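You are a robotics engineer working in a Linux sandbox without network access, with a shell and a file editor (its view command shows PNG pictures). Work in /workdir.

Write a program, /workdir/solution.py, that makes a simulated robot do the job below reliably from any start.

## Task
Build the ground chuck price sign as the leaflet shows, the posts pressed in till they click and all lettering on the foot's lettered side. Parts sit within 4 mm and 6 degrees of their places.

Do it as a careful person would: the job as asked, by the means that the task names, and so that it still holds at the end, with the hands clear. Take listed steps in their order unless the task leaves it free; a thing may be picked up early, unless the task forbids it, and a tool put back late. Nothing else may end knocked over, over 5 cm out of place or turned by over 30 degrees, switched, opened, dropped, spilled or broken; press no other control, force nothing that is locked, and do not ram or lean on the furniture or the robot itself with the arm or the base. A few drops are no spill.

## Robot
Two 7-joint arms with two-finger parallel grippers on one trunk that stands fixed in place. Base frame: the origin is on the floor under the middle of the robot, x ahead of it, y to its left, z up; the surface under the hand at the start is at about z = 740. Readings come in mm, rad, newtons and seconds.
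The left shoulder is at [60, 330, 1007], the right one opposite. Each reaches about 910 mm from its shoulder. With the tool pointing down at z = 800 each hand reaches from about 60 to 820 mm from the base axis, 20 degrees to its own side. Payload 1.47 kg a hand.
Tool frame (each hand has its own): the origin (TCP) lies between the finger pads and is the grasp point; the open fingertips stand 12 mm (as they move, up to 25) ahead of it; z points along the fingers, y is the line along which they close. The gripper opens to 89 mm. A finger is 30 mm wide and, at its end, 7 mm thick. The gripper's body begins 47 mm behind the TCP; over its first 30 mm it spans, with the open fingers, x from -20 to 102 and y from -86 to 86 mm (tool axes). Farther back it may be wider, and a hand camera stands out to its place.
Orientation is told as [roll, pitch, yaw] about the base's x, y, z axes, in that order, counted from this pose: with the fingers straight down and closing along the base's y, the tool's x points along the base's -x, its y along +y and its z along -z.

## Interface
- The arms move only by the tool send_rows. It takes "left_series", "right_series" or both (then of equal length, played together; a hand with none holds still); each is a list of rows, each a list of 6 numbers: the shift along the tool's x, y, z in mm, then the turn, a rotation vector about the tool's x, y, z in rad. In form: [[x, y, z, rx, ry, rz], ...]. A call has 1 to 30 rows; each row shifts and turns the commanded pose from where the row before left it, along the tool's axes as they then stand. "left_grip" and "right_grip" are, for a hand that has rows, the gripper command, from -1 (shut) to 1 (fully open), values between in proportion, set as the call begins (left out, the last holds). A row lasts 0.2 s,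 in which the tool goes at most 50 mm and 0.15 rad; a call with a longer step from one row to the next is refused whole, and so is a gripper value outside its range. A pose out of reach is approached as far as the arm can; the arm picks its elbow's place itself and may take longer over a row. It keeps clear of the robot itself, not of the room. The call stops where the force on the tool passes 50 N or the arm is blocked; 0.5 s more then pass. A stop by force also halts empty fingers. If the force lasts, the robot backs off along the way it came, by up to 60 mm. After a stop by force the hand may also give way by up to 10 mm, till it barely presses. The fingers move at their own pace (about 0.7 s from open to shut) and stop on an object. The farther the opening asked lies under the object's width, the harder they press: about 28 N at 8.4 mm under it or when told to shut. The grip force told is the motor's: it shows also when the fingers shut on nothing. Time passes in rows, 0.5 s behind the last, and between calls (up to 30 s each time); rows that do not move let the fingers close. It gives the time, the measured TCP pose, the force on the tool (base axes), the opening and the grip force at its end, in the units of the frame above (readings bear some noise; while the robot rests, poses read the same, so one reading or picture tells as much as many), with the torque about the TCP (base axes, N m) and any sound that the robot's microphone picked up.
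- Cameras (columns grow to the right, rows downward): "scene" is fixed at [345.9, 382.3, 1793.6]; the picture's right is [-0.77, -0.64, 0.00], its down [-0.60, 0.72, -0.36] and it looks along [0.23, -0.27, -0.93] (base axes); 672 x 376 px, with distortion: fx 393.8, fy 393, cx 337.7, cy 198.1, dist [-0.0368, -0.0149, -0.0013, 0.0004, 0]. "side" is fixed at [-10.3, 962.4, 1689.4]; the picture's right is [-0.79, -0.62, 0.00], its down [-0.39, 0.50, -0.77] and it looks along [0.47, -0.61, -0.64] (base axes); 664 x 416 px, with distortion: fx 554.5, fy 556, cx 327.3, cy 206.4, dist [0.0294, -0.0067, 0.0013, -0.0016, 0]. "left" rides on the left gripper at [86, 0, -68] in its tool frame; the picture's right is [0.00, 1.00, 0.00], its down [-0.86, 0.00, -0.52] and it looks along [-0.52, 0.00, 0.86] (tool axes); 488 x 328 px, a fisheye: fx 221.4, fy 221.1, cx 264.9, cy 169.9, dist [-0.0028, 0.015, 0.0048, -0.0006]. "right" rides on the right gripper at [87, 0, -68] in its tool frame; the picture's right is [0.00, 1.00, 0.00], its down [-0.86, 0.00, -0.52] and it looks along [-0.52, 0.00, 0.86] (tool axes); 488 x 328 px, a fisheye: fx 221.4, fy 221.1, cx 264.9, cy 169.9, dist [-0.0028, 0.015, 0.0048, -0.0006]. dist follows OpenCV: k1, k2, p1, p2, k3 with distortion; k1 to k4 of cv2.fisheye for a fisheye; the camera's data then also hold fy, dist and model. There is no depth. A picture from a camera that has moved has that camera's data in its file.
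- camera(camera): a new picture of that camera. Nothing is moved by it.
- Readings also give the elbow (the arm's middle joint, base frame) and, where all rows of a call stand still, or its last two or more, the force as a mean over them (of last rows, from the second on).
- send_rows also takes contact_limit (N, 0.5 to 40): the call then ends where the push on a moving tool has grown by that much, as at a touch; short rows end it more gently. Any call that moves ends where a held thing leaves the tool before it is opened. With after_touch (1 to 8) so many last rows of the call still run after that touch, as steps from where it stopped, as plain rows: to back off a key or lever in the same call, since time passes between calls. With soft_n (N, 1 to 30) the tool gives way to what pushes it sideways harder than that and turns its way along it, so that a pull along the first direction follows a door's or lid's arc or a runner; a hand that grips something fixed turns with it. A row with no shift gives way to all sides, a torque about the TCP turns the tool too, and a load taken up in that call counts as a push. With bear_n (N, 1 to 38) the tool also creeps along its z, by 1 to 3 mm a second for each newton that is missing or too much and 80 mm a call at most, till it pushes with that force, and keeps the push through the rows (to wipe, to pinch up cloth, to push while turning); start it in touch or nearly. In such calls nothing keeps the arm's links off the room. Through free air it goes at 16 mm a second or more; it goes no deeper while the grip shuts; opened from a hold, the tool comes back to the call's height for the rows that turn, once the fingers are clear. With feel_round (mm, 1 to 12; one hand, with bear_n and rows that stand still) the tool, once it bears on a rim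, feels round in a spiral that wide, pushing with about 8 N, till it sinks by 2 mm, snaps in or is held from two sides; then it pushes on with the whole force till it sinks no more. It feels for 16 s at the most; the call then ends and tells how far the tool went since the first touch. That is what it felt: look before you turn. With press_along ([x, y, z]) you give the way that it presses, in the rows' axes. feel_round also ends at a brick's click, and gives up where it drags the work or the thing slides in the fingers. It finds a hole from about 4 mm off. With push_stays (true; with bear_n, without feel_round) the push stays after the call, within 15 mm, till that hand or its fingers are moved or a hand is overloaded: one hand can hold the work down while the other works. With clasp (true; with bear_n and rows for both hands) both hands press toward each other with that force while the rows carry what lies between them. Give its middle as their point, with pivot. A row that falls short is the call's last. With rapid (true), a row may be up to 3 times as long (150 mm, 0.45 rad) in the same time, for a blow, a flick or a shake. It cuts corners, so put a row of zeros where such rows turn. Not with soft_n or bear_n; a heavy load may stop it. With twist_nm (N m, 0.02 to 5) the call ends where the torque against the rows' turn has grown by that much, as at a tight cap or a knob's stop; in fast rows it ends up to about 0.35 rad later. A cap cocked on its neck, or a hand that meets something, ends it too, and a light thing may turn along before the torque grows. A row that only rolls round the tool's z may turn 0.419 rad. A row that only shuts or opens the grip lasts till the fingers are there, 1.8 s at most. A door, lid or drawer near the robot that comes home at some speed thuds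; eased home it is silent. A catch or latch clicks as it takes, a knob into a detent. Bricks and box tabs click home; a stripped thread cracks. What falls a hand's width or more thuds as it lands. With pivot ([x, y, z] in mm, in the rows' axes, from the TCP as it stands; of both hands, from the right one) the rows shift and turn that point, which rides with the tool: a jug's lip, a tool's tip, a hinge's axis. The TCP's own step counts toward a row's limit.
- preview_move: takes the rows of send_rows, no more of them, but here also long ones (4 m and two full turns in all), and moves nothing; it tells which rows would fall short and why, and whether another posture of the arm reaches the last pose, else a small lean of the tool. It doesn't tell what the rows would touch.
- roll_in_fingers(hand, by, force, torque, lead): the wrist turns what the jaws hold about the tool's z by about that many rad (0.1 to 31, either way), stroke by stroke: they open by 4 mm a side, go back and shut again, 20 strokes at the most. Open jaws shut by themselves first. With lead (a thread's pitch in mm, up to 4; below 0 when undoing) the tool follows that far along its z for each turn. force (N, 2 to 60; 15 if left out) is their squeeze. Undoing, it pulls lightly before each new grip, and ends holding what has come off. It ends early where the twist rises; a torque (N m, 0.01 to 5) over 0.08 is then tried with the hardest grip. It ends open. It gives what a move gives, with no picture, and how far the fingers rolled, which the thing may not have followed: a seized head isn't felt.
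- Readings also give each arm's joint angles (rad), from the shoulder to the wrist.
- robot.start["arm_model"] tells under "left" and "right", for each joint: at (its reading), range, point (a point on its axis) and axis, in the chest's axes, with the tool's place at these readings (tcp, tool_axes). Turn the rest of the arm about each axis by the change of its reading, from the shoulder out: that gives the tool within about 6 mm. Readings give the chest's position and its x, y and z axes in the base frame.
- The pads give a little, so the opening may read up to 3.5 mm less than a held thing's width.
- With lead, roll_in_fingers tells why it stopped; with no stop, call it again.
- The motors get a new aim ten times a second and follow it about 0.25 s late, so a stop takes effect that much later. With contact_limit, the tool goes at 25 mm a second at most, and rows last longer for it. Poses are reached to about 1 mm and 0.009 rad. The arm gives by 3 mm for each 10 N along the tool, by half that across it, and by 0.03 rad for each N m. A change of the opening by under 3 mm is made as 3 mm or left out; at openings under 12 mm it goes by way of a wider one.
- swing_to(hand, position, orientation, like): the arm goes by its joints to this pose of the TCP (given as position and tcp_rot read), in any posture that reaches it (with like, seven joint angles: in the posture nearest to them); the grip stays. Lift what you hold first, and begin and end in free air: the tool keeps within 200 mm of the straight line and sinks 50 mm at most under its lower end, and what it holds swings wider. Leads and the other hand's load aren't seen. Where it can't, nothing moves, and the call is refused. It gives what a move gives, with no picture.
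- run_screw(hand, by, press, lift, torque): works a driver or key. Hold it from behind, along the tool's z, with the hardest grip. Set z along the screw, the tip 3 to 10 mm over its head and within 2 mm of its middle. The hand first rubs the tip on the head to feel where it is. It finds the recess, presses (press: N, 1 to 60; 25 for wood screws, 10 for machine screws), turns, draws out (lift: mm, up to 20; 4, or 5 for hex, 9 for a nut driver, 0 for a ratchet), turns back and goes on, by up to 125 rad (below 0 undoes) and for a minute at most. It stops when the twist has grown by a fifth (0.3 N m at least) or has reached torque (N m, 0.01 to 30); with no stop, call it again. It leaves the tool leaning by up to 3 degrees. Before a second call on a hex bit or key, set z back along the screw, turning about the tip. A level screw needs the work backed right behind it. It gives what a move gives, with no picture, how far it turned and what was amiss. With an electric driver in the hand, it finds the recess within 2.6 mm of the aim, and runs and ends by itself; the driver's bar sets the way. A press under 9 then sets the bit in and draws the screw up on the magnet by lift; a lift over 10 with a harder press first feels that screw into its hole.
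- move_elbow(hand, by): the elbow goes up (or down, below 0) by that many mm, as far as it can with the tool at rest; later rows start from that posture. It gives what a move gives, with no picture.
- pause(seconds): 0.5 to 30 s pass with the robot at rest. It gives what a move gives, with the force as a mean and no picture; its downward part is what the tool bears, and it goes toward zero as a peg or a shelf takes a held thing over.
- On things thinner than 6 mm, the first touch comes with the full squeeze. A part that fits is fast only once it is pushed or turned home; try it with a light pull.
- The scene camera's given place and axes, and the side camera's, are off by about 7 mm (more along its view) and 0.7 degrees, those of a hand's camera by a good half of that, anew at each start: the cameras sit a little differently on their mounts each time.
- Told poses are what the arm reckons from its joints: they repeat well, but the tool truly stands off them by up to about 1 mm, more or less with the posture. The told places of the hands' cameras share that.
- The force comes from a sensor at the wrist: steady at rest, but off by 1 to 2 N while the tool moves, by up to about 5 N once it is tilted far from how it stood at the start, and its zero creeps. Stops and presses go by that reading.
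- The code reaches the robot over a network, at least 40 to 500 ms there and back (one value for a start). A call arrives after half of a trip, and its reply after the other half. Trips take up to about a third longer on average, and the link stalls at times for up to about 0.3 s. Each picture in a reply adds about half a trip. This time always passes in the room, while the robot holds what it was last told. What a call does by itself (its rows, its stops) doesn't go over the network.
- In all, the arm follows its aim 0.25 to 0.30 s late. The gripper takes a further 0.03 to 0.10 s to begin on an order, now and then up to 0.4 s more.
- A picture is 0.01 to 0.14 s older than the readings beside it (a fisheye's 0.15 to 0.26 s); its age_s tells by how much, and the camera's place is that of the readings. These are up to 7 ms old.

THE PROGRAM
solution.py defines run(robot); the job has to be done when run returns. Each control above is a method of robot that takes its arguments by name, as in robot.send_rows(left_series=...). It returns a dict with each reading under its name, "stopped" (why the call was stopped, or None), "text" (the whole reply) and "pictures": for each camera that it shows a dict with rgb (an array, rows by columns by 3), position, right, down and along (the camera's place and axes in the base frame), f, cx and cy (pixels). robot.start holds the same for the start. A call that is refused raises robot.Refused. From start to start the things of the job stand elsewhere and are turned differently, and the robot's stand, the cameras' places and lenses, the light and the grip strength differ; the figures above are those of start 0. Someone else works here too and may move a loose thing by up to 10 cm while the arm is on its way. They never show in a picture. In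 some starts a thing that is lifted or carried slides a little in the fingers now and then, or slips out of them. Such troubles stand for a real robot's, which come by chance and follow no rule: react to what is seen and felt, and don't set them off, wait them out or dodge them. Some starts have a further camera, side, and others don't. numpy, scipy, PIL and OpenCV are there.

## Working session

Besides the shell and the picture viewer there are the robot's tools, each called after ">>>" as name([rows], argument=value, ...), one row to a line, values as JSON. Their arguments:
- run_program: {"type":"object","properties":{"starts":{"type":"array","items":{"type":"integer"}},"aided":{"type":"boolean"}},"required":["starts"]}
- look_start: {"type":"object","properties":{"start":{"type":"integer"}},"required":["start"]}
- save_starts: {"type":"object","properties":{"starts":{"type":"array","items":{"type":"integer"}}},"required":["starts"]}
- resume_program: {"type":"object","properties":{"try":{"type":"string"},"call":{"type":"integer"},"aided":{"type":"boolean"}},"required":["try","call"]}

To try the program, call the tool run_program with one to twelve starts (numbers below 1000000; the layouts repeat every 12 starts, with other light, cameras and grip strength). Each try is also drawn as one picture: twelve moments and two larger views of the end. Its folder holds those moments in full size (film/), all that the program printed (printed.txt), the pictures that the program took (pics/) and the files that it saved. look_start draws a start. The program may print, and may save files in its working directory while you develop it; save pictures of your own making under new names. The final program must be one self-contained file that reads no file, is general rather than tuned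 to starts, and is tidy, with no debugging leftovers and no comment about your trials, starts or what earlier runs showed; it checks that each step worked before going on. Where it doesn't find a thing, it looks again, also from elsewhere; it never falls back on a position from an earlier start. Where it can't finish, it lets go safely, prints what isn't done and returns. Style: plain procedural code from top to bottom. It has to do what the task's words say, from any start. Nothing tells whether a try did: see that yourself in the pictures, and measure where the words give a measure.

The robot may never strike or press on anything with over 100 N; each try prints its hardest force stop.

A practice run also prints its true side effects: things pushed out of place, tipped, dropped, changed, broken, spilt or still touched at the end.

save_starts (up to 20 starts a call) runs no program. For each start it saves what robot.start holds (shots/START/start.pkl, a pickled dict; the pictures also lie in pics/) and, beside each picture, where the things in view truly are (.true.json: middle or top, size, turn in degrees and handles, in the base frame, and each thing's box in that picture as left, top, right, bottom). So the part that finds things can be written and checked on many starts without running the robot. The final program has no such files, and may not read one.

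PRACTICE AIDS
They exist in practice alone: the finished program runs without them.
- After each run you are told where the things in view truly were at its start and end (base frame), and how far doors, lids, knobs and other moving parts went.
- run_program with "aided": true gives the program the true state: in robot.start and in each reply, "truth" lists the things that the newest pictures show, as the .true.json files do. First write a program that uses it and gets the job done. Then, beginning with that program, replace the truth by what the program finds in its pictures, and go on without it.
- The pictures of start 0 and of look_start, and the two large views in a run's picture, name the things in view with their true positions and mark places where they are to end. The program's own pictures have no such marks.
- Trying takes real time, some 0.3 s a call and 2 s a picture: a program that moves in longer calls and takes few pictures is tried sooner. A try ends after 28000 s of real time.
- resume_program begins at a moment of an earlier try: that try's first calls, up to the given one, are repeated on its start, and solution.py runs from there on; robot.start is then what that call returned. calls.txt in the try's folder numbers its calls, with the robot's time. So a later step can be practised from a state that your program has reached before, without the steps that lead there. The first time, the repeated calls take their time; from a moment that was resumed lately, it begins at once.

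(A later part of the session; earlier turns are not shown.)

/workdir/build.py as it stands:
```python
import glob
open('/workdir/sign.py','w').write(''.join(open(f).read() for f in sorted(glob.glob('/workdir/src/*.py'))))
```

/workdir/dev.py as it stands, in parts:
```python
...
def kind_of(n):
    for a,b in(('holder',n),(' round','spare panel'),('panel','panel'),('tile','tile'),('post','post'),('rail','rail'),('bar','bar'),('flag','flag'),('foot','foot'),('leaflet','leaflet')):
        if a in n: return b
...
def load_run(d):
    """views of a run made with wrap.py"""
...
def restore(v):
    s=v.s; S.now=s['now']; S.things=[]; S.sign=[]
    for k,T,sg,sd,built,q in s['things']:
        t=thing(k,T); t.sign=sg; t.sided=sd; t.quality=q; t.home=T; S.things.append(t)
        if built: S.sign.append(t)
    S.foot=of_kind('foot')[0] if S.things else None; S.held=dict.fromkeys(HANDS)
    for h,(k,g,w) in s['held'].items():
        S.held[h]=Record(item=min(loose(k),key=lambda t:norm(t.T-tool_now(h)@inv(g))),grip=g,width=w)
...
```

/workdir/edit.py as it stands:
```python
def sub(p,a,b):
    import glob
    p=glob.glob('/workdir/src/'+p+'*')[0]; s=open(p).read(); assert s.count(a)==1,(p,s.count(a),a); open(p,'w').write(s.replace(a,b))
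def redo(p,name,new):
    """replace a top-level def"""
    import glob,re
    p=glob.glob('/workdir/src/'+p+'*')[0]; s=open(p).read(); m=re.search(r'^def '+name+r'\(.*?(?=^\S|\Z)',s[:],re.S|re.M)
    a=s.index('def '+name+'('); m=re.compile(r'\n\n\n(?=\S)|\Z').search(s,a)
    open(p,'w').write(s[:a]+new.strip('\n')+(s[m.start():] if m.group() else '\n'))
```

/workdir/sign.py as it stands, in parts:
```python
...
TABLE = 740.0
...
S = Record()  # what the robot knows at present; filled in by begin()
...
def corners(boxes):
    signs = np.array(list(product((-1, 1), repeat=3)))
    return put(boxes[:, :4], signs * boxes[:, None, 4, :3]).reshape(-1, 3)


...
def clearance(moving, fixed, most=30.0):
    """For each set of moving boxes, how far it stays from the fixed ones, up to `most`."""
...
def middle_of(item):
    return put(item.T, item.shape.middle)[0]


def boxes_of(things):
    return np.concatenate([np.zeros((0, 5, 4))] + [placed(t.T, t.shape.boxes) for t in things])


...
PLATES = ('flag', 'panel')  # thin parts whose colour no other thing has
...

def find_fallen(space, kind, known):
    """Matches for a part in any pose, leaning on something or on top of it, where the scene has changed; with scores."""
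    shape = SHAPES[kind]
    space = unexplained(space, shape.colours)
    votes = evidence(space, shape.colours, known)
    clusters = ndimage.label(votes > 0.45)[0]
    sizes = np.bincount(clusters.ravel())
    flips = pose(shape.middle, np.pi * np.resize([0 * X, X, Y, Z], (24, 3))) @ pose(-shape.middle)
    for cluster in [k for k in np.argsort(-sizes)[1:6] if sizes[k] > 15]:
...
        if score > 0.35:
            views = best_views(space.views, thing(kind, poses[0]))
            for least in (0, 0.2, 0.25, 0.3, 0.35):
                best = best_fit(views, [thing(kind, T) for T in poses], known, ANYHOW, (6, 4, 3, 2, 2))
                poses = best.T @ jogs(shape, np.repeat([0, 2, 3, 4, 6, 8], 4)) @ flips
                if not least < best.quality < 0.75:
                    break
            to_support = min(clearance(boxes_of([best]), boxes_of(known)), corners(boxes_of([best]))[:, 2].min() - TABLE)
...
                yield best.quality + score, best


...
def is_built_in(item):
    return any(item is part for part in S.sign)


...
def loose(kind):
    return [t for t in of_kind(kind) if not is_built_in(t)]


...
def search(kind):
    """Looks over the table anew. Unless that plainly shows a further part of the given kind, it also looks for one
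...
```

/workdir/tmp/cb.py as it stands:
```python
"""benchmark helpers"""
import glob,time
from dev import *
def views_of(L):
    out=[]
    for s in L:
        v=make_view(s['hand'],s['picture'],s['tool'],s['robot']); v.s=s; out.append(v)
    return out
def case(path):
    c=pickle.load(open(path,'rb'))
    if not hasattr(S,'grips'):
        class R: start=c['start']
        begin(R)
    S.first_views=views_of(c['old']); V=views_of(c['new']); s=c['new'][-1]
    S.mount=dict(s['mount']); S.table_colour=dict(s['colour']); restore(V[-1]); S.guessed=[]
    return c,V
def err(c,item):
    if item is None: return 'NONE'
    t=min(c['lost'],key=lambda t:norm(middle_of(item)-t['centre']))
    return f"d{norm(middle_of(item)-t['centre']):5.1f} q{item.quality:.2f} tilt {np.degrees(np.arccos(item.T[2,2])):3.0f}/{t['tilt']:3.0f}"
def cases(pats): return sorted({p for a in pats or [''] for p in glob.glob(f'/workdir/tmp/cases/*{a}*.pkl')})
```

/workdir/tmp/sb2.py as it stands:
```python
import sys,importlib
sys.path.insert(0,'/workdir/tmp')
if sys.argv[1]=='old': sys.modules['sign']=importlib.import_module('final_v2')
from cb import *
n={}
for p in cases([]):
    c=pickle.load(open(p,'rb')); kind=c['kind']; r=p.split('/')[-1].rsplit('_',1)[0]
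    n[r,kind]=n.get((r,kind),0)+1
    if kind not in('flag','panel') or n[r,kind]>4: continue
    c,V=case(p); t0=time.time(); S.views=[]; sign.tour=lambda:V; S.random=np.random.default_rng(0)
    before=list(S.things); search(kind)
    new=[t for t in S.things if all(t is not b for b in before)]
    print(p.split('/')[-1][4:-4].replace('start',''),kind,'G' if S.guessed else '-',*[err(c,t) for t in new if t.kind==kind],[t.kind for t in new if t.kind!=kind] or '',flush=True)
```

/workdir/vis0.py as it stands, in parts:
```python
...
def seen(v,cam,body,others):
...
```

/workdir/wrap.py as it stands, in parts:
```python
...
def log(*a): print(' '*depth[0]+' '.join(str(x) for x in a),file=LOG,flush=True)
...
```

```bash
cd /workdir && python build.py && export PYTHONPATH=/workdir:$PYTHONPATH; (python tmp/sb2.py old > tmp/sb_old.txt 2>&1 &) ; python tmp/sb2.py new > tmp/sb_new.txt 2>&1; while pgrep -f "sb2.py old" >/dev/null; do sleep 3; done; paste -d'|' tmp/sb_old.txt tmp/sb_new.txt | sed 's/|[0-9_]* [a-z]*/  ||/' | cut -c1-190
```

```text
30_181 panel - d  0.1 q0.86 tilt   0/180   || - d  0.1 q0.86 tilt   0/180 
31_186 flag G d  1.4 q0.87 tilt 105/109   || G d  1.1 q0.88 tilt 107/109 
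31_209 flag - d  1.5 q0.83 tilt  90/ 90   || - d  1.5 q0.83 tilt  90/ 90 
32_206 flag - d  0.5 q0.85 tilt  90/ 90   || - d  0.5 q0.85 tilt  90/ 90 ['flag holder']
35_146 panel - d  1.7 q0.80 tilt   0/  0   || - d  1.7 q0.80 tilt   0/  0 
35_184 flag G d  1.4 q0.84 tilt  76/ 75   || G d  1.5 q0.84 tilt  75/ 75 
38_203 flag - d  0.6 q0.65 tilt   0/  0   || - d  0.6 q0.65 tilt   0/  0 
39_156 panel - d  1.2 q0.83 tilt  90/ 90   || - d  1.2 q0.83 tilt  90/ 90 
39_181 panel - d  0.9 q0.65 tilt  90/ 90   || - d  0.9 q0.65 tilt  90/ 90 
42_143 panel - d 16.1 q0.77 tilt   0/ 28   || - d 16.1 q0.77 tilt   0/ 28 
43_152 flag G d  9.9 q0.76 tilt  34/  0   || - d  1.1 q0.59 tilt   0/  0 
43_172 flag - d  0.5 q0.74 tilt  90/ 90   || - d  0.5 q0.74 tilt  90/ 90 
54_247 panel - d  0.7 q0.75 tilt   0/  0   || - d  0.7 q0.75 tilt   0/  0 
57_360 flag G d 87.1 q0.45 tilt 151/ 40   || - 
57_396 flag -   || - 
60_268 flag G d 11.6 q0.79 tilt  38/ 41   || G d  3.7 q0.85 tilt  42/ 41 
60_384 flag - d  0.5 q0.81 tilt  90/ 90   || - d  0.5 q0.81 tilt  90/ 90 
63_231 panel - d  0.7 q0.80 tilt  90/ 90   || - d  0.7 q0.80 tilt  90/ 90 
63_305 flag - d  1.2 q0.86 tilt  90/ 90   || - d  1.2 q0.86 tilt  90/ 90 
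36_183 flag G d 20.7 q0.64 tilt 150/ 12   || G d  5.4 q0.70 tilt  16/ 12 
38_194 flag G d 16.8 q0.60 tilt 155/ 12   || G d 10.0 q0.65 tilt 162/ 12 
61_163 panel G d  1.8 q0.88 tilt  87/ 96   || G d  2.1 q0.89 tilt  86/ 96 
61_209 flag G d239.2 q0.42 tilt  43/105   || - 
```

```bash
cd /workdir; md5sum solution.py sign.py; cat > tmp/sr.py <<'E'
"""replays the searches of a run in their order: sr.py RUN KIND FIRSTVIEW LASTVIEW"""
from dev import *
import glob
run,kind,a,b=sys.argv[1],sys.argv[2],int(sys.argv[3]),int(sys.argv[4])
d=glob.glob(f'/workdir/runs/{run}*')[0]; V=load_run(d); S.first_views=V[0:16]
tours=[]; cur=None; fresh=True
for l in open(d+'/log.txt'):
    s=l.strip()
    if s.startswith('> search'): cur=[]
    elif s.startswith('@ view') and cur is not None: cur.append(int(s.split()[2]))
    elif s.startswith('< search') and cur is not None: tours.append((cur,fresh)); cur=None; fresh=False
    elif s.startswith('> examine'): fresh=True
for idx,fresh in tours:
    if not idx or not a<=idx[0]<=b: continue
    views=[V[i] for i in idx]; restore(views[0]); S.things=[t for t in S.things if t.kind!=kind or is_built_in(t)]
    if fresh: S.views=[]
    sign.tour=lambda:views
    search(kind)
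    T=[t for v in views for t in v.s['truth'] or [] if kind_of(t['name'])==kind]
    print(idx[0],len(idx),T and (T[0]['centre'],T[0]['tilt']),[(middle_of(t).round(),round(t.quality,2),round(np.degrees(np.arccos(t.T[2,2])))) for t in loose(kind)],flush=True)
E
export PYTHONPATH=/workdir:$PYTHONPATH; python build.py; (timeout 540 python tmp/sr.py 020_start57 flag 340 460 > tmp/o2.txt 2>&1 &); timeout 540 python tmp/sr.py 026_start61 flag 190 350; while pgrep -f "sr.py 020" >/dev/null; do sleep 3; done; echo; cat tmp/o2.txt
```

```text
54fb25561569da60dde9c3f75e8bbf4c  solution.py
30ed4412b09cdc10413d72594086ef3d  sign.py
194 16 ([674.0, 90.0, 752.0], 105) []
210 10 ([674.0, 90.0, 752.0], 105) [(array([674.,  88., 753.]), np.float64(0.76), 105)]
220 10 ([674.0, 90.0, 752.0], 105) [(array([673.,  88., 752.]), np.float64(0.78), 102)]
230 16 ([674.0, 90.0, 752.0], 105) []
246 10 ([674.0, 90.0, 752.0], 105) []
270 16 ([674.0, 90.0, 752.0], 105) [(array([576.,  -3., 958.]), np.float64(0.48), 22)]
289 16 ([674.0, 90.0, 752.0], 105) []
305 10 ([674.0, 90.0, 752.0], 105) [(array([573.,  10., 967.]), np.float64(0.44), 24)]
315 10 ([674.0, 90.0, 752.0], 105) [(array([672.,  88., 751.]), np.float64(0.74), 98)]
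331 16 ([674.0, 90.0, 752.0], 105) [(array([576.,  13., 958.]), np.float64(0.69), 158)]

345 16 ([612.0, -17.0, 954.0], 40) []
361 10 ([615.0, -17.0, 955.0], 41) [(array([616., -17., 954.]), np.float64(0.6), 41)]
371 10 ([615.0, -17.0, 955.0], 41) []
381 16 ([615.0, -17.0, 955.0], 41) []
397 10 ([730.0, -36.0, 743.0], 90) []
407 10 ([730.0, -36.0, 743.0], 90) [(array([729., -37., 743.]), np.float64(0.67), 90)]
```

```bash
cd /workdir && cat > tmp/e35.py <<'E'
import sys; sys.path.insert(0,'/workdir')
from edit import *
sub('d_','''            to_support = min(clearance(boxes_of([best]), boxes_of(known)), corners(boxes_of([best]))[:, 2].min() - TABLE)
            if best.quality > 0.4 and best.seen > 45 and -7 < to_support < (22 if kind in PLATES else 7):
''','''            if best.quality > 0.4 and best.seen > 45 and is_supported(best, known):
''')
sub('d_','''def find_fallen(space, kind, known):''','''def is_supported(item, known):
    """Whether a part touches the table or a known thing; a plate may also lean in a holder that has not been seen."""
    boxes = boxes_of([item])
    height = corners(boxes)[:, 2].min() - TABLE
    return abs(min(clearance(boxes, boxes_of(known)), height)) < 7 or item.kind in PLATES and 0 < height < 22


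def find_fallen(space, kind, known):''')
E
python tmp/e35.py; export PYTHONPATH=/workdir:$PYTHONPATH; python build.py; python tmp/lint.py; (timeout 540 python tmp/sr.py 026_start61 flag 190 260 > tmp/o2.txt 2>&1 &); timeout 540 python tmp/sr.py 026_start61 flag 265 350; while pgrep -f "sr.py 026" >/dev/null; do sleep 3; done; echo; cat tmp/o2.txt; diff tmp/final_v2.py sign.py
```

```text
unused []
S unset set() lines 2247 longest 139
270 16 ([674.0, 90.0, 752.0], 105) [(array([579., -16., 948.]), np.float64(0.49), 155)]
289 16 ([674.0, 90.0, 752.0], 105) []
305 10 ([674.0, 90.0, 752.0], 105) [(array([674.,  88., 752.]), np.float64(0.7), 101)]
315 10 ([674.0, 90.0, 752.0], 105) [(array([672.,  88., 751.]), np.float64(0.75), 96)]
331 16 ([674.0, 90.0, 752.0], 105) []

194 16 ([674.0, 90.0, 752.0], 105) []
210 10 ([674.0, 90.0, 752.0], 105) [(array([674.,  88., 753.]), np.float64(0.76), 105)]
220 10 ([674.0, 90.0, 752.0], 105) [(array([673.,  88., 752.]), np.float64(0.76), 101)]
230 16 ([674.0, 90.0, 752.0], 105) []
246 10 ([674.0, 90.0, 752.0], 105) []
454a455
> PLATES = ('flag', 'panel')  # thin parts whose colour no other thing has
457a459
> IN_POCKET = (1, 1, 0.5, 0.05, 0.02, 0.02)
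621a624,635
> def containment(views, item):
>     """How fully a plate's outline holds the patch of its colour: 1, or less where the colour shows close round it too."""
>     around = np.zeros(0, int)
>     for view in views if item.kind in PLATES else ():
>         outline = project(view, put(inv(camera_of(view)) @ item.T, item.shape.edges[:, :3]))
>         hull = cv2.convexHull(np.rint(outline).astype(np.int32))
>         ring = cv2.polylines(np.zeros(view.rgb.shape[:2], np.uint8), [hull], True, 1, 13)
>         ring = cv2.fillConvexPoly(cv2.polylines(ring, [hull], True, 0, 5), hull, 0)
>         around = np.r_[around, labels_of(view)[ring > 0]]
>     return 1 / (1 + 6 * np.sum(around & bits(item.shape.colours) > 0) / (np.sum(around > 0) + 1))
> 
> 
660a675,676
>         if doubt in (ANYHOW, IN_POCKET):
>             item.quality *= containment(views, item)
712,713c728,744
< def free_guesses(space, votes, shape, cells):
<     """Poses of any tilt in which a shape best fills a cluster of cells, found by jogging random ones; and their score."""
---
> def sights_missed(space, shape, cluster):
>     """A measure, for poses of a shape, of how many of the lines of sight that show its colour in a cluster go past it."""
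>     views, cells = np.nonzero(space.labels[:, cluster] & bits(shape.colours))
>     k = S.random.choice(len(views), 120)
>     ends = np.array([camera_of(view)[:3, 3] for view in space.views])[views[k]], space.cells[cluster][cells[k]]
> 
>     def missed(T):
>         eye, cell = ((put(inv(T), points) - shape.middle) / (shape.size / 2 + 2) for points in ends)
>         return np.clip(norm(np.cross(eye, unit(cell - eye)), axis=-1) - 1, 0, 1).mean(-1)
> 
>     return missed
> 
> 
> def free_guesses(space, votes, kind, cluster):
>     """Poses of any tilt in which a part best fills a cluster of cells, found by jogging random ones; and their score.
>     A thin plate fills any thick cluster, so it also has to lie on the lines of sight that show its colour."""
>     shape = SHAPES[kind]
716a748
>     missed = sights_missed(space, shape, cluster) if kind in PLATES else lambda T: 0
721c753
<         return filled - 0.6 * around
---
>         return filled - 0.6 * around - 2 * missed(T)
723c755
<     T = pose(S.random.choice(cells, 3000), 3 * S.random.normal(size=(3000, 3))) @ pose(-shape.middle)
---
>     T = pose(S.random.choice(space.cells[cluster], 3000), 3 * S.random.normal(size=(3000, 3))) @ pose(-shape.middle)
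727c759,766
<     return T, scores(T).max()
---
>     return T, (scores(T) + 2 * missed(T)).max()
> 
> 
> def is_supported(item, known):
>     """Whether a part touches the table or a known thing; a plate may also lean in a holder that has not been seen."""
>     boxes = boxes_of([item])
>     height = corners(boxes)[:, 2].min() - TABLE
>     return abs(min(clearance(boxes, boxes_of(known)), height)) < 7 or item.kind in PLATES and 0 < height < 22
733c772,773
<     votes = evidence(unexplained(space, shape.colours), shape.colours, known)
---
>     space = unexplained(space, shape.colours)
>     votes = evidence(space, shape.colours, known)
738c778
<         poses, score = free_guesses(space, votes, shape, space.cells[clusters == cluster])
---
>         poses, score = free_guesses(space, votes, kind, clusters == cluster)
746,747c786
<             to_support = min(clearance(boxes_of([best]), boxes_of(known)), corners(boxes_of([best]))[:, 2].min() - TABLE)
<             if best.quality > 0.4 and best.seen > 45 and abs(to_support) < 7:
---
>             if best.quality > 0.4 and best.seen > 45 and is_supported(best, known):
1413c1452
<          {'tile holder': 2, 'post holder': 1})
---
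>          {'tile holder': 2, 'post holder': 1}, {'flag holder': 1})
1579a1619,1630
> def second_opinion(match, space, others):
>     """A better match, if there is one, for a plate that leans in its holder's loose pocket or lies propped on something."""
>     kind, rivals = match.kind, []
>     for holder in of_kind(kind + ' holder'):
>         leaning = [thing(kind, holder.T @ pose([x, 0, RESTS[kind][0][1]], angle * X))
>                    for x, angle in product((0, -11, 11), np.linspace(-0.8, 0.8, 17))]
>         rivals += [best_fit(space.views, leaning, others, IN_POCKET, frame=holder.T)]
>     if all(t.quality < 0.48 for t in rivals):
>         rivals += [fallen for _, fallen in find_fallen(space, kind, others)]
>     return max([match] + rivals, key=lambda t: t.quality * (1.1 * containment(space.views, t) if t is match else 1))
> 
> 
1583a1635
>     around = middle_of(item)[:2] + np.array([[-1], [1]]) * (item.shape.size.max() / 2 + 110)
1590d1641
<         around = middle_of(item)[:2] + np.array([[-1], [1]]) * (item.shape.size.max() / 2 + 110)
1599a1651,1652
>     if item.kind in PLATES and (best.quality < 0.55 or containment(views, best) < 0.97):
>         best = second_opinion(best, scan(views, around), others)
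1644c1697
<             if quality > 0.45 or quality < 0.3 and len(views) > 2:
---
>             if quality > 0.45 and len(views) > len(item.tried) or quality < 0.3 and len(views) > 2:
```

```bash
cd /workdir && python build.py && cp tmp/stub.py solution.py && cat solution.py; df -h /workdir | tail -1
```

```text
import sys
sys.path.insert(0,'/workdir')
from wrap import run
/dev/vda        252G   14G   68G  17% /
```

>>> run_program(starts=[36,38,60,61,57], aided=true)

```text
start 36: the program ran to its end; ended at 1887 s after 903 calls; force stops 0; side effects: none; picture: runs/027_start36/film.png
truly, at the start (base frame, mm): price rail middle [663.0, 366.0, 751.0], turned 91.0 degrees; dollar tile middle [381.0, -215.0, 746.0], turned 12.0 degrees; figure three tile middle [586.0, -316.0, 746.0], turned -175.0 degrees; point tile middle [588.0, -197.0, 772.0], turned -106.0 degrees; figure nine tile middle [710.0, 24.0, 746.0], turned -95.0 degrees; figure eight tile middle [730.0, -96.0, 746.0], turned 175.0 degrees; ground chuck panel middle [594.0, 387.0, 774.0], turned -87.0 degrees; cross bar middle [733.0, 433.0, 755.0], turned -88.0 degrees; offer flag middle [725.0, 142.0, 777.0], turned -111.0 degrees; grooved post middle [817.0, -51.0, 828.0], turned -82.0 degrees; grooved post middle [825.0, -110.0, 828.0], turned -82.0 degrees; ground round panel middle [508.0, 430.0, 774.0], turned -90.0 degrees; figure four tile middle [528.0, -198.0, 781.0], turned -90.0 degrees; panel holder middle [508.0, 430.0, 748.0], turned -90.0 degrees; panel holder middle [594.0, 387.0, 748.0], turned -87.0 degrees; tile holder middle [528.0, -230.0, 750.0], turned -90.0 degrees
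truly, at the end (base frame, mm): price rail middle [608.0, 100.0, 787.0], turned -90.0 degrees; dollar tile middle [609.0, 178.0, 818.0], turned -90.0 degrees; figure three tile middle [609.0, 139.0, 818.0], turned -90.0 degrees; point tile middle [608.0, 101.0, 818.0], turned -90.0 degrees; figure nine tile middle [608.0, 61.0, 818.0], turned -90.0 degrees; figure eight tile middle [608.0, 22.0, 818.0], turned -90.0 degrees; ground chuck panel middle [608.0, 100.0, 876.0], turned -90.0 degrees; cross bar middle [608.0, 101.0, 918.0], turned -90.0 degrees; offer flag middle [607.0, 100.0, 949.0], turned -90.0 degrees; grooved post middle [608.0, 215.0, 835.0], turned -90.0 degrees; grooved post middle [608.0, -15.0, 835.0], turned -90.0 degrees; ground round panel middle [508.0, 430.0, 774.0], turned -90.0 degrees; panel holder middle [508.0, 430.0, 748.0], turned -90.0 degrees; figure six tile middle [528.0, -326.0, 780.0], turned -90.0 degrees; panel holder middle [594.0, 387.0, 748.0], turned -87.0 degrees
Setback: the left hand missed the tile.
inject post [ 700.  104. 1010.]
Setback: the post slipped out of the right hand.
Setback: the post is not in its seat.
Not sure: not seen in its seat: post.
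calls 903 pics 178 real 1271 cpu 138 built 12

start 38: the program ran to its end; ended at 1692 s after 1006 calls; force stops 0; side effects: none; picture: runs/027_start38/film.png
truly, at the start (base frame, mm): price rail middle [676.0, 472.0, 751.0], turned -90.0 degrees; dollar tile middle [819.0, -206.0, 746.0], turned 147.0 degrees; figure three tile middle [625.0, -403.0, 772.0], turned 59.0 degrees; point tile middle [580.0, -252.0, 746.0], turned -167.0 degrees; figure nine tile middle [558.0, -439.0, 746.0], turned 47.0 degrees; figure eight tile middle [421.0, -7.0, 746.0], turned 179.0 degrees; ground chuck panel middle [599.0, 466.0, 774.0], turned -83.0 degrees; cross bar middle [735.0, 459.0, 755.0], turned -95.0 degrees; offer flag middle [742.0, 101.0, 777.0], turned -116.0 degrees; grooved post middle [732.0, -136.0, 828.0], turned -94.0 degrees; grooved post middle [728.0, -196.0, 828.0], turned -94.0 degrees; figure four tile middle [528.0, -198.0, 781.0], turned -90.0 degrees; tile holder middle [528.0, -230.0, 750.0], turned -90.0 degrees; figure six tile middle [528.0, -326.0, 780.0], turned -90.0 degrees; figure seven tile middle [633.0, -198.0, 781.0], turned -90.0 degrees; ground round panel middle [508.0, 430.0, 774.0], turned -90.0 degrees
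truly, at the end (base frame, mm): price rail middle [608.0, 100.0, 787.0], turned -90.0 degrees; dollar tile middle [609.0, 178.0, 818.0], turned -90.0 degrees; figure three tile middle [609.0, 139.0, 818.0], turned -90.0 degrees; point tile middle [608.0, 99.0, 818.0], turned -90.0 degrees; figure nine tile middle [609.0, 61.0, 818.0], turned -90.0 degrees; figure eight tile middle [609.0, 22.0, 818.0], turned -90.0 degrees; ground chuck panel middle [608.0, 101.0, 876.0], turned -90.0 degrees; cross bar middle [608.0, 101.0, 918.0], turned -90.0 degrees; offer flag middle [608.0, 100.0, 949.0], turned -90.0 degrees; grooved post middle [608.0, 215.0, 835.0], turned 90.0 degrees; grooved post middle [608.0, -15.0, 835.0], turned -90.0 degrees; ground round panel middle [508.0, 430.0, 774.0], turned -90.0 degrees; panel holder middle [508.0, 430.0, 748.0], turned -90.0 degrees; figure six tile middle [528.0, -326.0, 780.0], turned -90.0 degrees; panel holder middle [598.0, 466.0, 748.0], turned -82.0 degrees
Setback: the post slipped out of the right hand.
inject post [ 608.  195. 1007.]
Setback: the post slipped out of the right hand.
Setback: the post is not in its seat.
Setback: the left hand missed the panel.
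Setback: the panel has slid in the fingers.
inject flag [742.  98. 878.]
Setback: the flag slipped out of the left hand.
The sign is built.
calls 1006 pics 211 real 1214 cpu 150 built 12

start 60: the program ran to its end; ended at 2842 s after 1699 calls; force stops 0; side effects: none; picture: runs/027_start60/film.png
truly, at the start (base frame, mm): price rail middle [663.0, 366.0, 751.0], turned 91.0 degrees; dollar tile middle [381.0, -215.0, 746.0], turned 12.0 degrees; figure three tile middle [586.0, -316.0, 746.0], turned -175.0 degrees; point tile middle [588.0, -197.0, 772.0], turned -106.0 degrees; figure nine tile middle [710.0, 24.0, 746.0], turned -95.0 degrees; figure eight tile middle [730.0, -96.0, 746.0], turned 175.0 degrees; ground chuck panel middle [594.0, 387.0, 774.0], turned -87.0 degrees; cross bar middle [733.0, 433.0, 755.0], turned -88.0 degrees; offer flag middle [725.0, 142.0, 777.0], turned -111.0 degrees; grooved post middle [817.0, -51.0, 828.0], turned -82.0 degrees; grooved post middle [825.0, -110.0, 828.0], turned -82.0 degrees; figure four tile middle [528.0, -198.0, 781.0], turned -90.0 degrees; tile holder middle [528.0, -230.0, 750.0], turned -90.0 degrees; figure six tile middle [528.0, -326.0, 780.0], turned -90.0 degrees; figure seven tile middle [633.0, -198.0, 781.0], turned -90.0 degrees; tile holder middle [633.0, -230.0, 750.0], turned -90.0 degrees
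truly, at the end (base frame, mm): price rail middle [636.0, 96.0, 765.0], turned -91.0 degrees; dollar tile middle [608.0, 180.0, 808.0], turned -91.0 degrees; figure three tile middle [609.0, 140.0, 808.0], turned -90.0 degrees; point tile middle [608.0, 100.0, 808.0], turned -90.0 degrees; figure nine tile middle [607.0, 61.0, 808.0], turned -90.0 degrees; figure eight tile middle [608.0, 20.0, 808.0], turned -90.0 degrees; ground chuck panel middle [608.0, 100.0, 866.0], turned -90.0 degrees; cross bar middle [608.0, 100.0, 918.0], turned -90.0 degrees; offer flag middle [609.0, 100.0, 949.0], turned -91.0 degrees; grooved post middle [608.0, 215.0, 835.0], turned 90.0 degrees; grooved post middle [608.0, -15.0, 835.0], turned -90.0 degrees; ground round panel middle [508.0, 430.0, 774.0], turned -90.0 degrees; panel holder middle [508.0, 430.0, 748.0], turned -90.0 degrees; figure six tile middle [528.0, -326.0, 780.0], turned -90.0 degrees; panel holder middle [594.0, 387.0, 748.0], turned -87.0 degrees
inject post [613. 209. 983.]
Setback: the post slipped out of the right hand.
Setback: the post did not click.
Setback: the fingers felt no post.
inject rail [617.  98. 973.]
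Setback: the rail slipped out of the left hand.
Setback: the tile slipped out of the left hand.
Setback: the tile is not in its seat.
Setback: the right hand missed the tile.
Setback: the tile has moved.
Setback: the panel is not in its seat.
Setback: the panel has slid in the fingers.
Setback: the panel is not in its seat.
Setback: the panel has slid in the fingers.
Setback: the panel is not in its seat.
Setback: the left hand missed the panel.
Setback: the panel has slid in the fingers.
Setback: the panel is not in its seat.
Setback: the panel has slid in the fingers.
inject bar [618. 106. 988.]
Setback: the bar slipped out of the left hand.
Setback: the bar is not in its seat.
Setback: the bar has moved.
Setback: the bar slipped out of the left hand.
Not sure: not seen in its seat: tile, tile, tile, panel.
calls 1699 pics 344 real 1978 cpu 283 built 12

start 61: the program ran to its end; ended at 2053 s after 1187 calls; force stops 0; side effects: none; picture: runs/027_start61/film.png
truly, at the start (base frame, mm): price rail middle [688.0, 382.0, 751.0], turned 100.0 degrees; dollar tile middle [400.0, -152.0, 746.0], turned -87.0 degrees; figure three tile middle [681.0, -311.0, 746.0], turned 5.0 degrees; point tile middle [465.0, 12.0, 746.0], turned 100.0 degrees; figure nine tile middle [403.0, -106.0, 746.0], turned 119.0 degrees; figure eight tile middle [886.0, -245.0, 746.0], turned 137.0 degrees; ground chuck panel middle [606.0, 301.0, 774.0], turned -93.0 degrees; cross bar middle [746.0, 345.0, 755.0], turned -90.0 degrees; offer flag middle [727.0, -96.0, 777.0], turned -73.0 degrees; grooved post middle [738.0, -235.0, 828.0], turned -90.0 degrees; grooved post middle [738.0, -295.0, 828.0], turned -90.0 degrees; figure four tile middle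 [528.0, -298.0, 781.0], turned -90.0 degrees; tile holder middle [528.0, -330.0, 750.0], turned -90.0 degrees; figure six tile middle [528.0, -426.0, 780.0], turned -90.0 degrees; figure seven tile middle [633.0, -298.0, 781.0], turned -90.0 degrees; ground round panel middle [508.0, 330.0, 774.0], turned -90.0 degrees
truly, at the end (base frame, mm): price rail middle [608.0, 0.0, 787.0], turned -90.0 degrees; dollar tile middle [608.0, 78.0, 818.0], turned -90.0 degrees; figure three tile middle [609.0, 40.0, 818.0], turned -90.0 degrees; point tile middle [609.0, 1.0, 818.0], turned -90.0 degrees; figure nine tile middle [609.0, -39.0, 818.0], turned -90.0 degrees; figure eight tile middle [608.0, -78.0, 818.0], turned -90.0 degrees; ground chuck panel middle [608.0, 1.0, 876.0], turned -90.0 degrees; cross bar middle [608.0, 1.0, 918.0], turned -90.0 degrees; offer flag middle [608.0, 1.0, 949.0], turned -90.0 degrees; grooved post middle [608.0, 115.0, 835.0], turned 90.0 degrees; grooved post middle [608.0, -115.0, 835.0], turned -90.0 degrees; figure six tile middle [528.0, -426.0, 780.0], turned -90.0 degrees; ground round panel middle [508.0, 330.0, 774.0], turned -90.0 degrees; panel holder middle [508.0, 330.0, 748.0], turned -90.0 degrees; figure four tile middle [528.0, -298.0, 780.0], turned -90.0 degrees; tile holder middle [528.0, -330.0, 750.0], turned -90.0 degrees
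inject post [ 707. -239. 1017.]
Setback: the post slipped out of the right hand.
Setback: the post is not in its seat.
inject panel [ 615.   -0. 1008.]
Setback: the panel slipped out of the left hand.
Setback: the panel is not in its seat.
inject flag [ 617.   -1. 1028.]
Setback: the flag slipped out of the right hand.
Setback: the flag is not in its seat.
The sign is built.
calls 1187 pics 227 real 1418 cpu 167 built 12

start 57: the program ran to its end; ended at 2592 s after 1482 calls; force stops 0; side effects: none; picture: runs/027_start57/film.png
truly, at the start (base frame, mm): price rail middle [682.0, 355.0, 751.0], turned -90.0 degrees; dollar tile middle [714.0, -49.0, 746.0], turned -88.0 degrees; figure three tile middle [909.0, -189.0, 746.0], turned 159.0 degrees; point tile middle [426.0, 34.0, 746.0], turned 96.0 degrees; figure nine tile middle [420.0, -73.0, 746.0], turned 172.0 degrees; figure eight tile middle [498.0, -36.0, 746.0], turned -63.0 degrees; ground chuck panel middle [614.0, 330.0, 774.0], turned -94.0 degrees; cross bar middle [747.0, 417.0, 755.0], turned -83.0 degrees; offer flag middle [732.0, 91.0, 777.0], turned -100.0 degrees; grooved post middle [726.0, -276.0, 828.0], turned -84.0 degrees; grooved post middle [733.0, -336.0, 828.0], turned -84.0 degrees; figure four tile middle [528.0, -298.0, 781.0], turned -90.0 degrees; tile holder middle [528.0, -330.0, 750.0], turned -90.0 degrees; ground round panel middle [508.0, 330.0, 774.0], turned -90.0 degrees; figure seven tile middle [633.0, -298.0, 781.0], turned -90.0 degrees; sign foot middle [608.0, 0.0, 758.0], turned -90.0 degrees
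truly, at the end (base frame, mm): price rail middle [608.0, 1.0, 787.0], turned -90.0 degrees; dollar tile middle [608.0, 78.0, 818.0], turned -90.0 degrees; figure three tile middle [608.0, 40.0, 818.0], turned -90.0 degrees; point tile middle [607.0, 1.0, 818.0], turned -90.0 degrees; figure nine tile middle [608.0, -38.0, 818.0], turned -90.0 degrees; figure eight tile middle [608.0, -78.0, 818.0], turned -90.0 degrees; ground chuck panel middle [608.0, 0.0, 876.0], turned -90.0 degrees; cross bar middle [608.0, 1.0, 918.0], turned -90.0 degrees; offer flag middle [608.0, 1.0, 949.0], turned -90.0 degrees; grooved post middle [608.0, 115.0, 835.0], turned -90.0 degrees; grooved post middle [608.0, -115.0, 835.0], turned -90.0 degrees; figure six tile middle [528.0, -426.0, 780.0], turned -90.0 degrees; ground round panel middle [508.0, 330.0, 774.0], turned -90.0 degrees; panel holder middle [508.0, 330.0, 748.0], turned -90.0 degrees; figure four tile middle [528.0, -298.0, 781.0], turned -90.0 degrees; tile holder middle [528.0, -330.0, 750.0], turned -90.0 degrees
inject post [ 609. -102.  959.]
Setback: the post slipped out of the right hand.
Setback: the post is not in its seat.
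Setback: the left hand missed the rail.
inject tile [613.  45. 886.]
Setback: the tile slipped out of the left hand.
Setback: the tile is not in its seat.
Setback: the tile slipped out of the right hand.
Setback: the tile is not in its seat.
inject tile [607.  82. 943.]
Setback: the tile slipped out of the left hand.
Setback: the tile has moved.
Setback: the tile is not where it was.
Setback: the panel has slid in the fingers.
inject flag [ 607.   14. 1030.]
Setback: the flag slipped out of the left hand.
Setback: the flag is not in its seat.
The sign is built.
calls 1482 pics 293 real 1759 cpu 253 built 12
```

```bash
cd /workdir && cp tmp/final_v2.py solution.py; n=$(grep -n "rail slipped" runs/027_start60/log.txt | head -1 | cut -d: -f1); sed -n "$((n-6)),$((n+22))p" runs/027_start60/log.txt | cut -c1-200; echo ...; grep -n "seat?" runs/027_start60/log.txt | cut -c1-150
```

```text
 > watch left <rail rail [609.4   99.53 952.2 ] q0.82> {cost=0.87 spare=14.00}
  # 457 swing r [ 501.8 -459.1 1029.5] F [-0.3 -0.5 -0.8] gap 0.0 dq0.01 
  # 458 swing r [ 571.4 -225.  1016.4] F [-3.4  0.1 -1.5] gap 0.0 dq0.03 
  # 459 swing r [464.2  48.  960.5] F [-4.9  0.9 -1.7] gap 0.0 dq0.22 
 < watch True cpu0.2
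 INJECT drop rail [617.0, 98.2, 972.6]
< put_in SETBACK the rail slipped out of the left hand
> get_clear left
< get_clear None cpu0.0
> get_clear right
< get_clear None cpu0.0
> check_seat
 @ view 88 left call 466
 @ view 89 right call 467
 > measure_sign .
 < measure_sign 0.57 cpu0.0
   truth sign foot est-true [1.55 0.5  0.  ] yaw -90.0 tilt 0 est yaw -89.9 tilt 0.0
 seat? rail True q0.36 [ 0.42 -0.16 -2.71 -0.06  0.1   0.51]
< check_seat None cpu0.4
> search rail
 # 468 swing r [ 571.8 -226.4 1017.7] F [-3.3  0.1 -1.2] gap 0.0 dq0.12 
 # 469 swing r [ 499.2 -463.1 1031.7] F [-0.6 -0.4 -0.9] gap 0.0 dq0.01 
 # 470 swing r [ 299.5 -559.8 1039.5] F [-0.1 -0.5 -0.4] gap 0.0 dq0.02 
 # 471 send_ l [617.   98.2 972.6] F [-0.1  1.  -0.4] gap 88.9 n1  
 # 472 swing l [568.1  61.8 988.1] F [0.3 0.9 0.6] gap 88.9 dq0.02 
 # 473 swing l [513.8  33.7 998.4] F [0.2 0.9 0.4] gap 88.9 dq0.00 
 # 474 swing l [ 457.7   12.7 1006.5] F [0.1 0.8 0.6] gap 88.9 dq0.07 
 # 475 swing l [ 399.7   -0.6 1010.4] F [-0.6  1.1  0.5] gap 88.9 dq0.18 
 @ view 90 left call 477
...
152: seat? post True q0.34 [-0.34  0.92 -1.2   0.07 -0.07  0.45]
387: seat? post True q0.58 [ 0.16  0.34 -0.69 -0.24 -0.01  1.11]
498: seat? post True q0.53 [ 0.85  0.22 -0.99 -0.05 -0.23 -0.18]
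564: seat? rail True q0.36 [ 0.42 -0.16 -2.71 -0.06  0.1   0.51]
729: seat? tile True q0.57 [-0.68 -0.24 -1.27  0.08 -0.45  0.23]
806: seat? tile False q0.10 [-0.09  0.51  7.73 -0.27 -0.02  0.06]
820: seat? tile False q0.05 [ 1.1  -0.42  0.73 -0.3   0.21 -0.11]
973: seat? tile True q0.54 [-0.19 -0.58 -0.7   0.15 -0.34  0.31]
1041: seat? tile True q0.50 [ 1.34  0.34  0.23  0.27 -2.31 -0.34]
1189: seat? tile False q0.68 [-0.4   0.12 -4.73 -0.41  0.11  0.08]
1204: seat? tile True q0.37 [-0.89  0.92  0.61  0.02  0.34 -0.49]
1362: seat? tile True q0.43 [ 0.87 -0.41 -1.34 -0.02 -0.69 -0.17]
1435: seat? panel False q0.32 [-0.02 -0.04  8.26  0.24  0.05  0.12]
1450: seat? panel False q0.28 [-0.12  1.67  7.31  0.92  0.26  0.4 ]
1527: seat? panel False q0.32 [-0.    0.25  8.11  0.03 -0.    0.1 ]
1542: seat? panel False q0.29 [-0.15  1.43  7.61  1.06  0.37  0.28]
1619: seat? panel False q0.38 [ 0.01 -1.87  8.63 -2.15 -0.02  0.05]
1634: seat? panel False q0.29 [-0.16  1.12  7.6   0.87  0.38  0.28]
1734: seat? panel False q0.37 [-0.01  0.26  8.28  0.04  0.01  0.27]
1749: seat? panel False q0.29 [-0.14  1.7   7.48  1.23  0.32  0.33]
1826: seat? panel False q0.31 [-0.01  0.15  8.18  0.05  0.01  0.24]
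1841: seat? panel True q0.29 [-0.2   0.   -0.21 -0.04  0.45 -0.18]
1887: seat? bar False q0.11 [ 0.79 -0.32 11.1  -0.   -0.01 -0.  ]
1902: seat? bar False q0.11 [-0.83 -0.29  0.15 -0.02  0.18 -0.19]
2240: seat? bar True q0.46 [-0.29 -0.12 -0.5  -0.   -0.37 -0.13]
2320: seat? flag True q0.79 [ 0.76  0.15 -0.01  0.21 -0.25 -0.68]
2338: seat? post True q0.70 [-1.03  1.05  3.29  0.16  0.42  0.1 ]
2342: seat? post True q0.75 [-0.08 -0.26  0.   -0.15  0.12  0.01]
2346: seat? tile True q0.70 [ 0.11 -0.27 -3.33  0.51 -0.03  0.  ]
2350: seat? tile False q0.57 [-0.18 -0.02 -4.69  0.56 -0.09 -0.01]
2354: seat? tile False q0.59 [-0.07  0.02 -4.52  0.57  0.29 -0.26]
2358: seat? tile True q0.65 [ 0.38 -0.33 -3.34  0.53  0.07 -0.12]
2362: seat? tile False q0.48 [ 0.92 -0.21 -4.62  0.89 -0.09  0.22]
2366: seat? panel False q0.53 [-0.07  1.11  8.3   0.49  0.15 -0.08]
2370: seat? bar True q0.65 [-0.13 -0.74 -0.52 -0.06  0.05 -0.13]
2374: seat? flag True q0.82 [ 0.24  0.42  0.84 -0.11  0.13 -0.01]
```

```bash
cd /workdir && grep -H "seat? rail" runs/02[1267]*/log.txt runs/019*/log.txt runs/020*/log.txt | sed -E 's/runs\///; s/\/log.txt: */ /; s/  +/ /g' | cut -c1-130; cat tmp/v.py
```

```text
021_start55 seat? rail True q0.61 [-0.36 -0.27 1.18 0.04 -0.4 -0.18]
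021_start57 seat? rail True q0.55 [-0.96 -0.59 1.66 0.04 -0.06 -0.06]
021_start58 seat? rail False q0.23 [ 0.97 -0.19 18.5 0.01 0.06 0.1 ]
021_start58 seat? rail False q0.22 [ 0.44 0.26 65.99 0. -0.01 1.13]
021_start58 seat? rail True q0.57 [ 0.59 0.06 1.1 0.05 -0.35 0.09]
021_start60 seat? rail False q0.20 [ 1.32 0.31 78.13 0.01 -0.84 -0.29]
021_start60 seat? rail False q0.20 [-0.58 0.16 -0.61 -0.04 0.11 0.51]
021_start60 seat? rail True q0.61 [-0.83 -0.61 1.74 0.02 -0.07 -0.12]
021_start62 seat? rail False q0.31 [ 0.88 0.05 14.21 -0. 0.47 -1.18]
021_start62 seat? rail False q0.27 [ 0.87 0.59 5.98 0.01 -0.1 -0.84]
021_start62 seat? rail True q0.51 [-0.18 0.1 0.82 0.03 -0.08 0.18]
021_start63 seat? rail True q0.55 [ 0.79 -0.13 1.95 0.03 -0.26 -0.11]
022_start72 seat? rail True q0.53 [-0.07 -0.23 0.19 -0.01 -0.76 -0.06]
022_start73 seat? rail True q0.62 [ 0.6 -0.15 2.07 0.02 -0.47 -0.14]
022_start74 seat? rail False q0.06 [ -0.62 -0.52 101.99 0. -0.19 0.7 ]
022_start74 seat? rail False q0.18 [-1.37 -0.26 -0.02 -0.02 -0.61 -0.59]
022_start74 seat? rail True q0.45 [-0.05 -0.59 1.43 0.02 -0.07 -0.03]
022_start75 seat? rail True q0.51 [ 1. -0.17 1.97 0.03 -0.09 -0.1 ]
022_start76 seat? rail True q0.57 [ 0.82 -0.61 1.33 0.04 -0.23 0.09]
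022_start77 seat? rail True q0.56 [-0.59 -0.16 -0.65 0.03 -0. 0.04]
022_start78 seat? rail True q0.56 [ 1.37 -0.1 1.54 0.02 0.01 0.05]
022_start79 seat? rail True q0.60 [-0.08 -0.43 1.5 0.04 -0.27 -0.13]
022_start80 seat? rail True q0.52 [-0.51 -0.19 -0.06 0.03 -0.16 0.09]
022_start81 seat? rail True q0.62 [-0.44 -0.56 1. 0.01 0.43 0.04]
022_start82 seat? rail True q0.51 [-0.83 -0.52 1.4 0.04 0.16 0.18]
022_start83 seat? rail True q0.63 [ 0.65 -0.44 -0.35 -0.03 0.03 -0.03]
026_start36 seat? rail True q0.65 [ 0.64 0.02 -0.3 0.07 0.11 0.17]
026_start38 seat? rail True q0.56 [-0.45 -0.54 -0.49 0.06 0.01 -0.17]
026_start44 seat? rail True q0.56 [ 0.03 -0.55 0.15 0.05 -0.03 0.13]
026_start61 seat? rail True q0.51 [-0.03 -0.25 1.83 0.02 -0.29 -0.2 ]
027_start36 seat? rail True q0.66 [ 0.82 -0.13 -0.26 0.07 0.02 -0.02]
027_start38 seat? rail True q0.55 [ 1.06 -0.14 0.38 0.02 -0.02 0.06]
027_start57 seat? rail True q0.56 [-1.42 -0.59 1.65 0.04 0.12 0.19]
027_start60 seat? rail True q0.36 [ 0.42 -0.16 -2.71 -0.06 0.1 0.51]
027_start61 seat? rail True q0.51 [ 0.9 -0.37 1.37 0.03 -0.14 -0.17]
019_start37 seat? rail True q0.54 [ 0.94 -0.13 1.71 0.03 -0.12 -0.16]
019_start40 seat? rail False q0.00 [-0. 0. -0. -0. 0. -0.]
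019_start40 seat? rail False q0.07 [ -0.1 0. 106.5 0.02 0.23 -0.78]
019_start40 seat? rail True q0.49 [-0.11 -0.35 0.56 -0. -0.16 -0.07]
019_start41 seat? rail True q0.52 [-0.74 -0.17 0.99 0.03 0.12 -0.18]
019_start44 seat? rail True q0.68 [ 0.26 -0.28 0.87 0.04 0.41 -0.09]
019_start45 seat? rail False q0.00 [ 0. 0. -0. -0. 0. -0.]
019_start45 seat? rail False q0.13 [-0.33 0.99 41.66 0.03 0.43 1.51]
019_start45 seat? rail True q0.53 [-0.91 -0.28 0.9 0.01 0.06 -0.03]
019_start46 seat? rail True q0.57 [-0.49 0.14 1.03 0.04 -0.36 -0.08]
019_start47 seat? rail True q0.68 [ 0.85 -0.8 0.57 0.02 0.11 -0.02]
020_start54 seat? rail True q0.55 [ 1.11 -0.42 1.86 0.04 -0.47 -0.3 ]
020_start56 seat? rail True q0.62 [-0.48 0.38 1.11 0.03 -0.29 -0.05]
020_start57 seat? rail True q0.56 [ 0.98 -0.43 0.07 0.01 0.3 -0.28]
020_start58 seat? rail False q0.20 [-0.13 -0.28 -2.46 -0. -0.45 -0.2 ]
020_start58 seat? rail False q0.22 [-0.24 -0.37 0.42 -0.01 -0.04 0.47]
020_start59 seat? rail True q0.64 [ 0.91 -0.33 0.28 -0.01 0.04 -0.22]
# v.py run cols scale kinds(or -) idx...   (overlay of the things as known at the next view)
from dev import *
V=load_run(sys.argv[1]); ims=[]
for a in sys.argv[5:]:
    i=int(a); restore(V[i]); S.mount=V[i].s['mount'] or S.mount
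    th=[] if sys.argv[4]=='-' else of_kind(*sys.argv[4].split(',')) if sys.argv[4]!='all' else S.things
    im=overlay(V[i],th,float(sys.argv[3])); cv2.putText(im,f'{i} {V[i].hand}',(4,16),0,.55,(0,0,255),2); ims.append(im)
mont(ims,int(sys.argv[2]))
```

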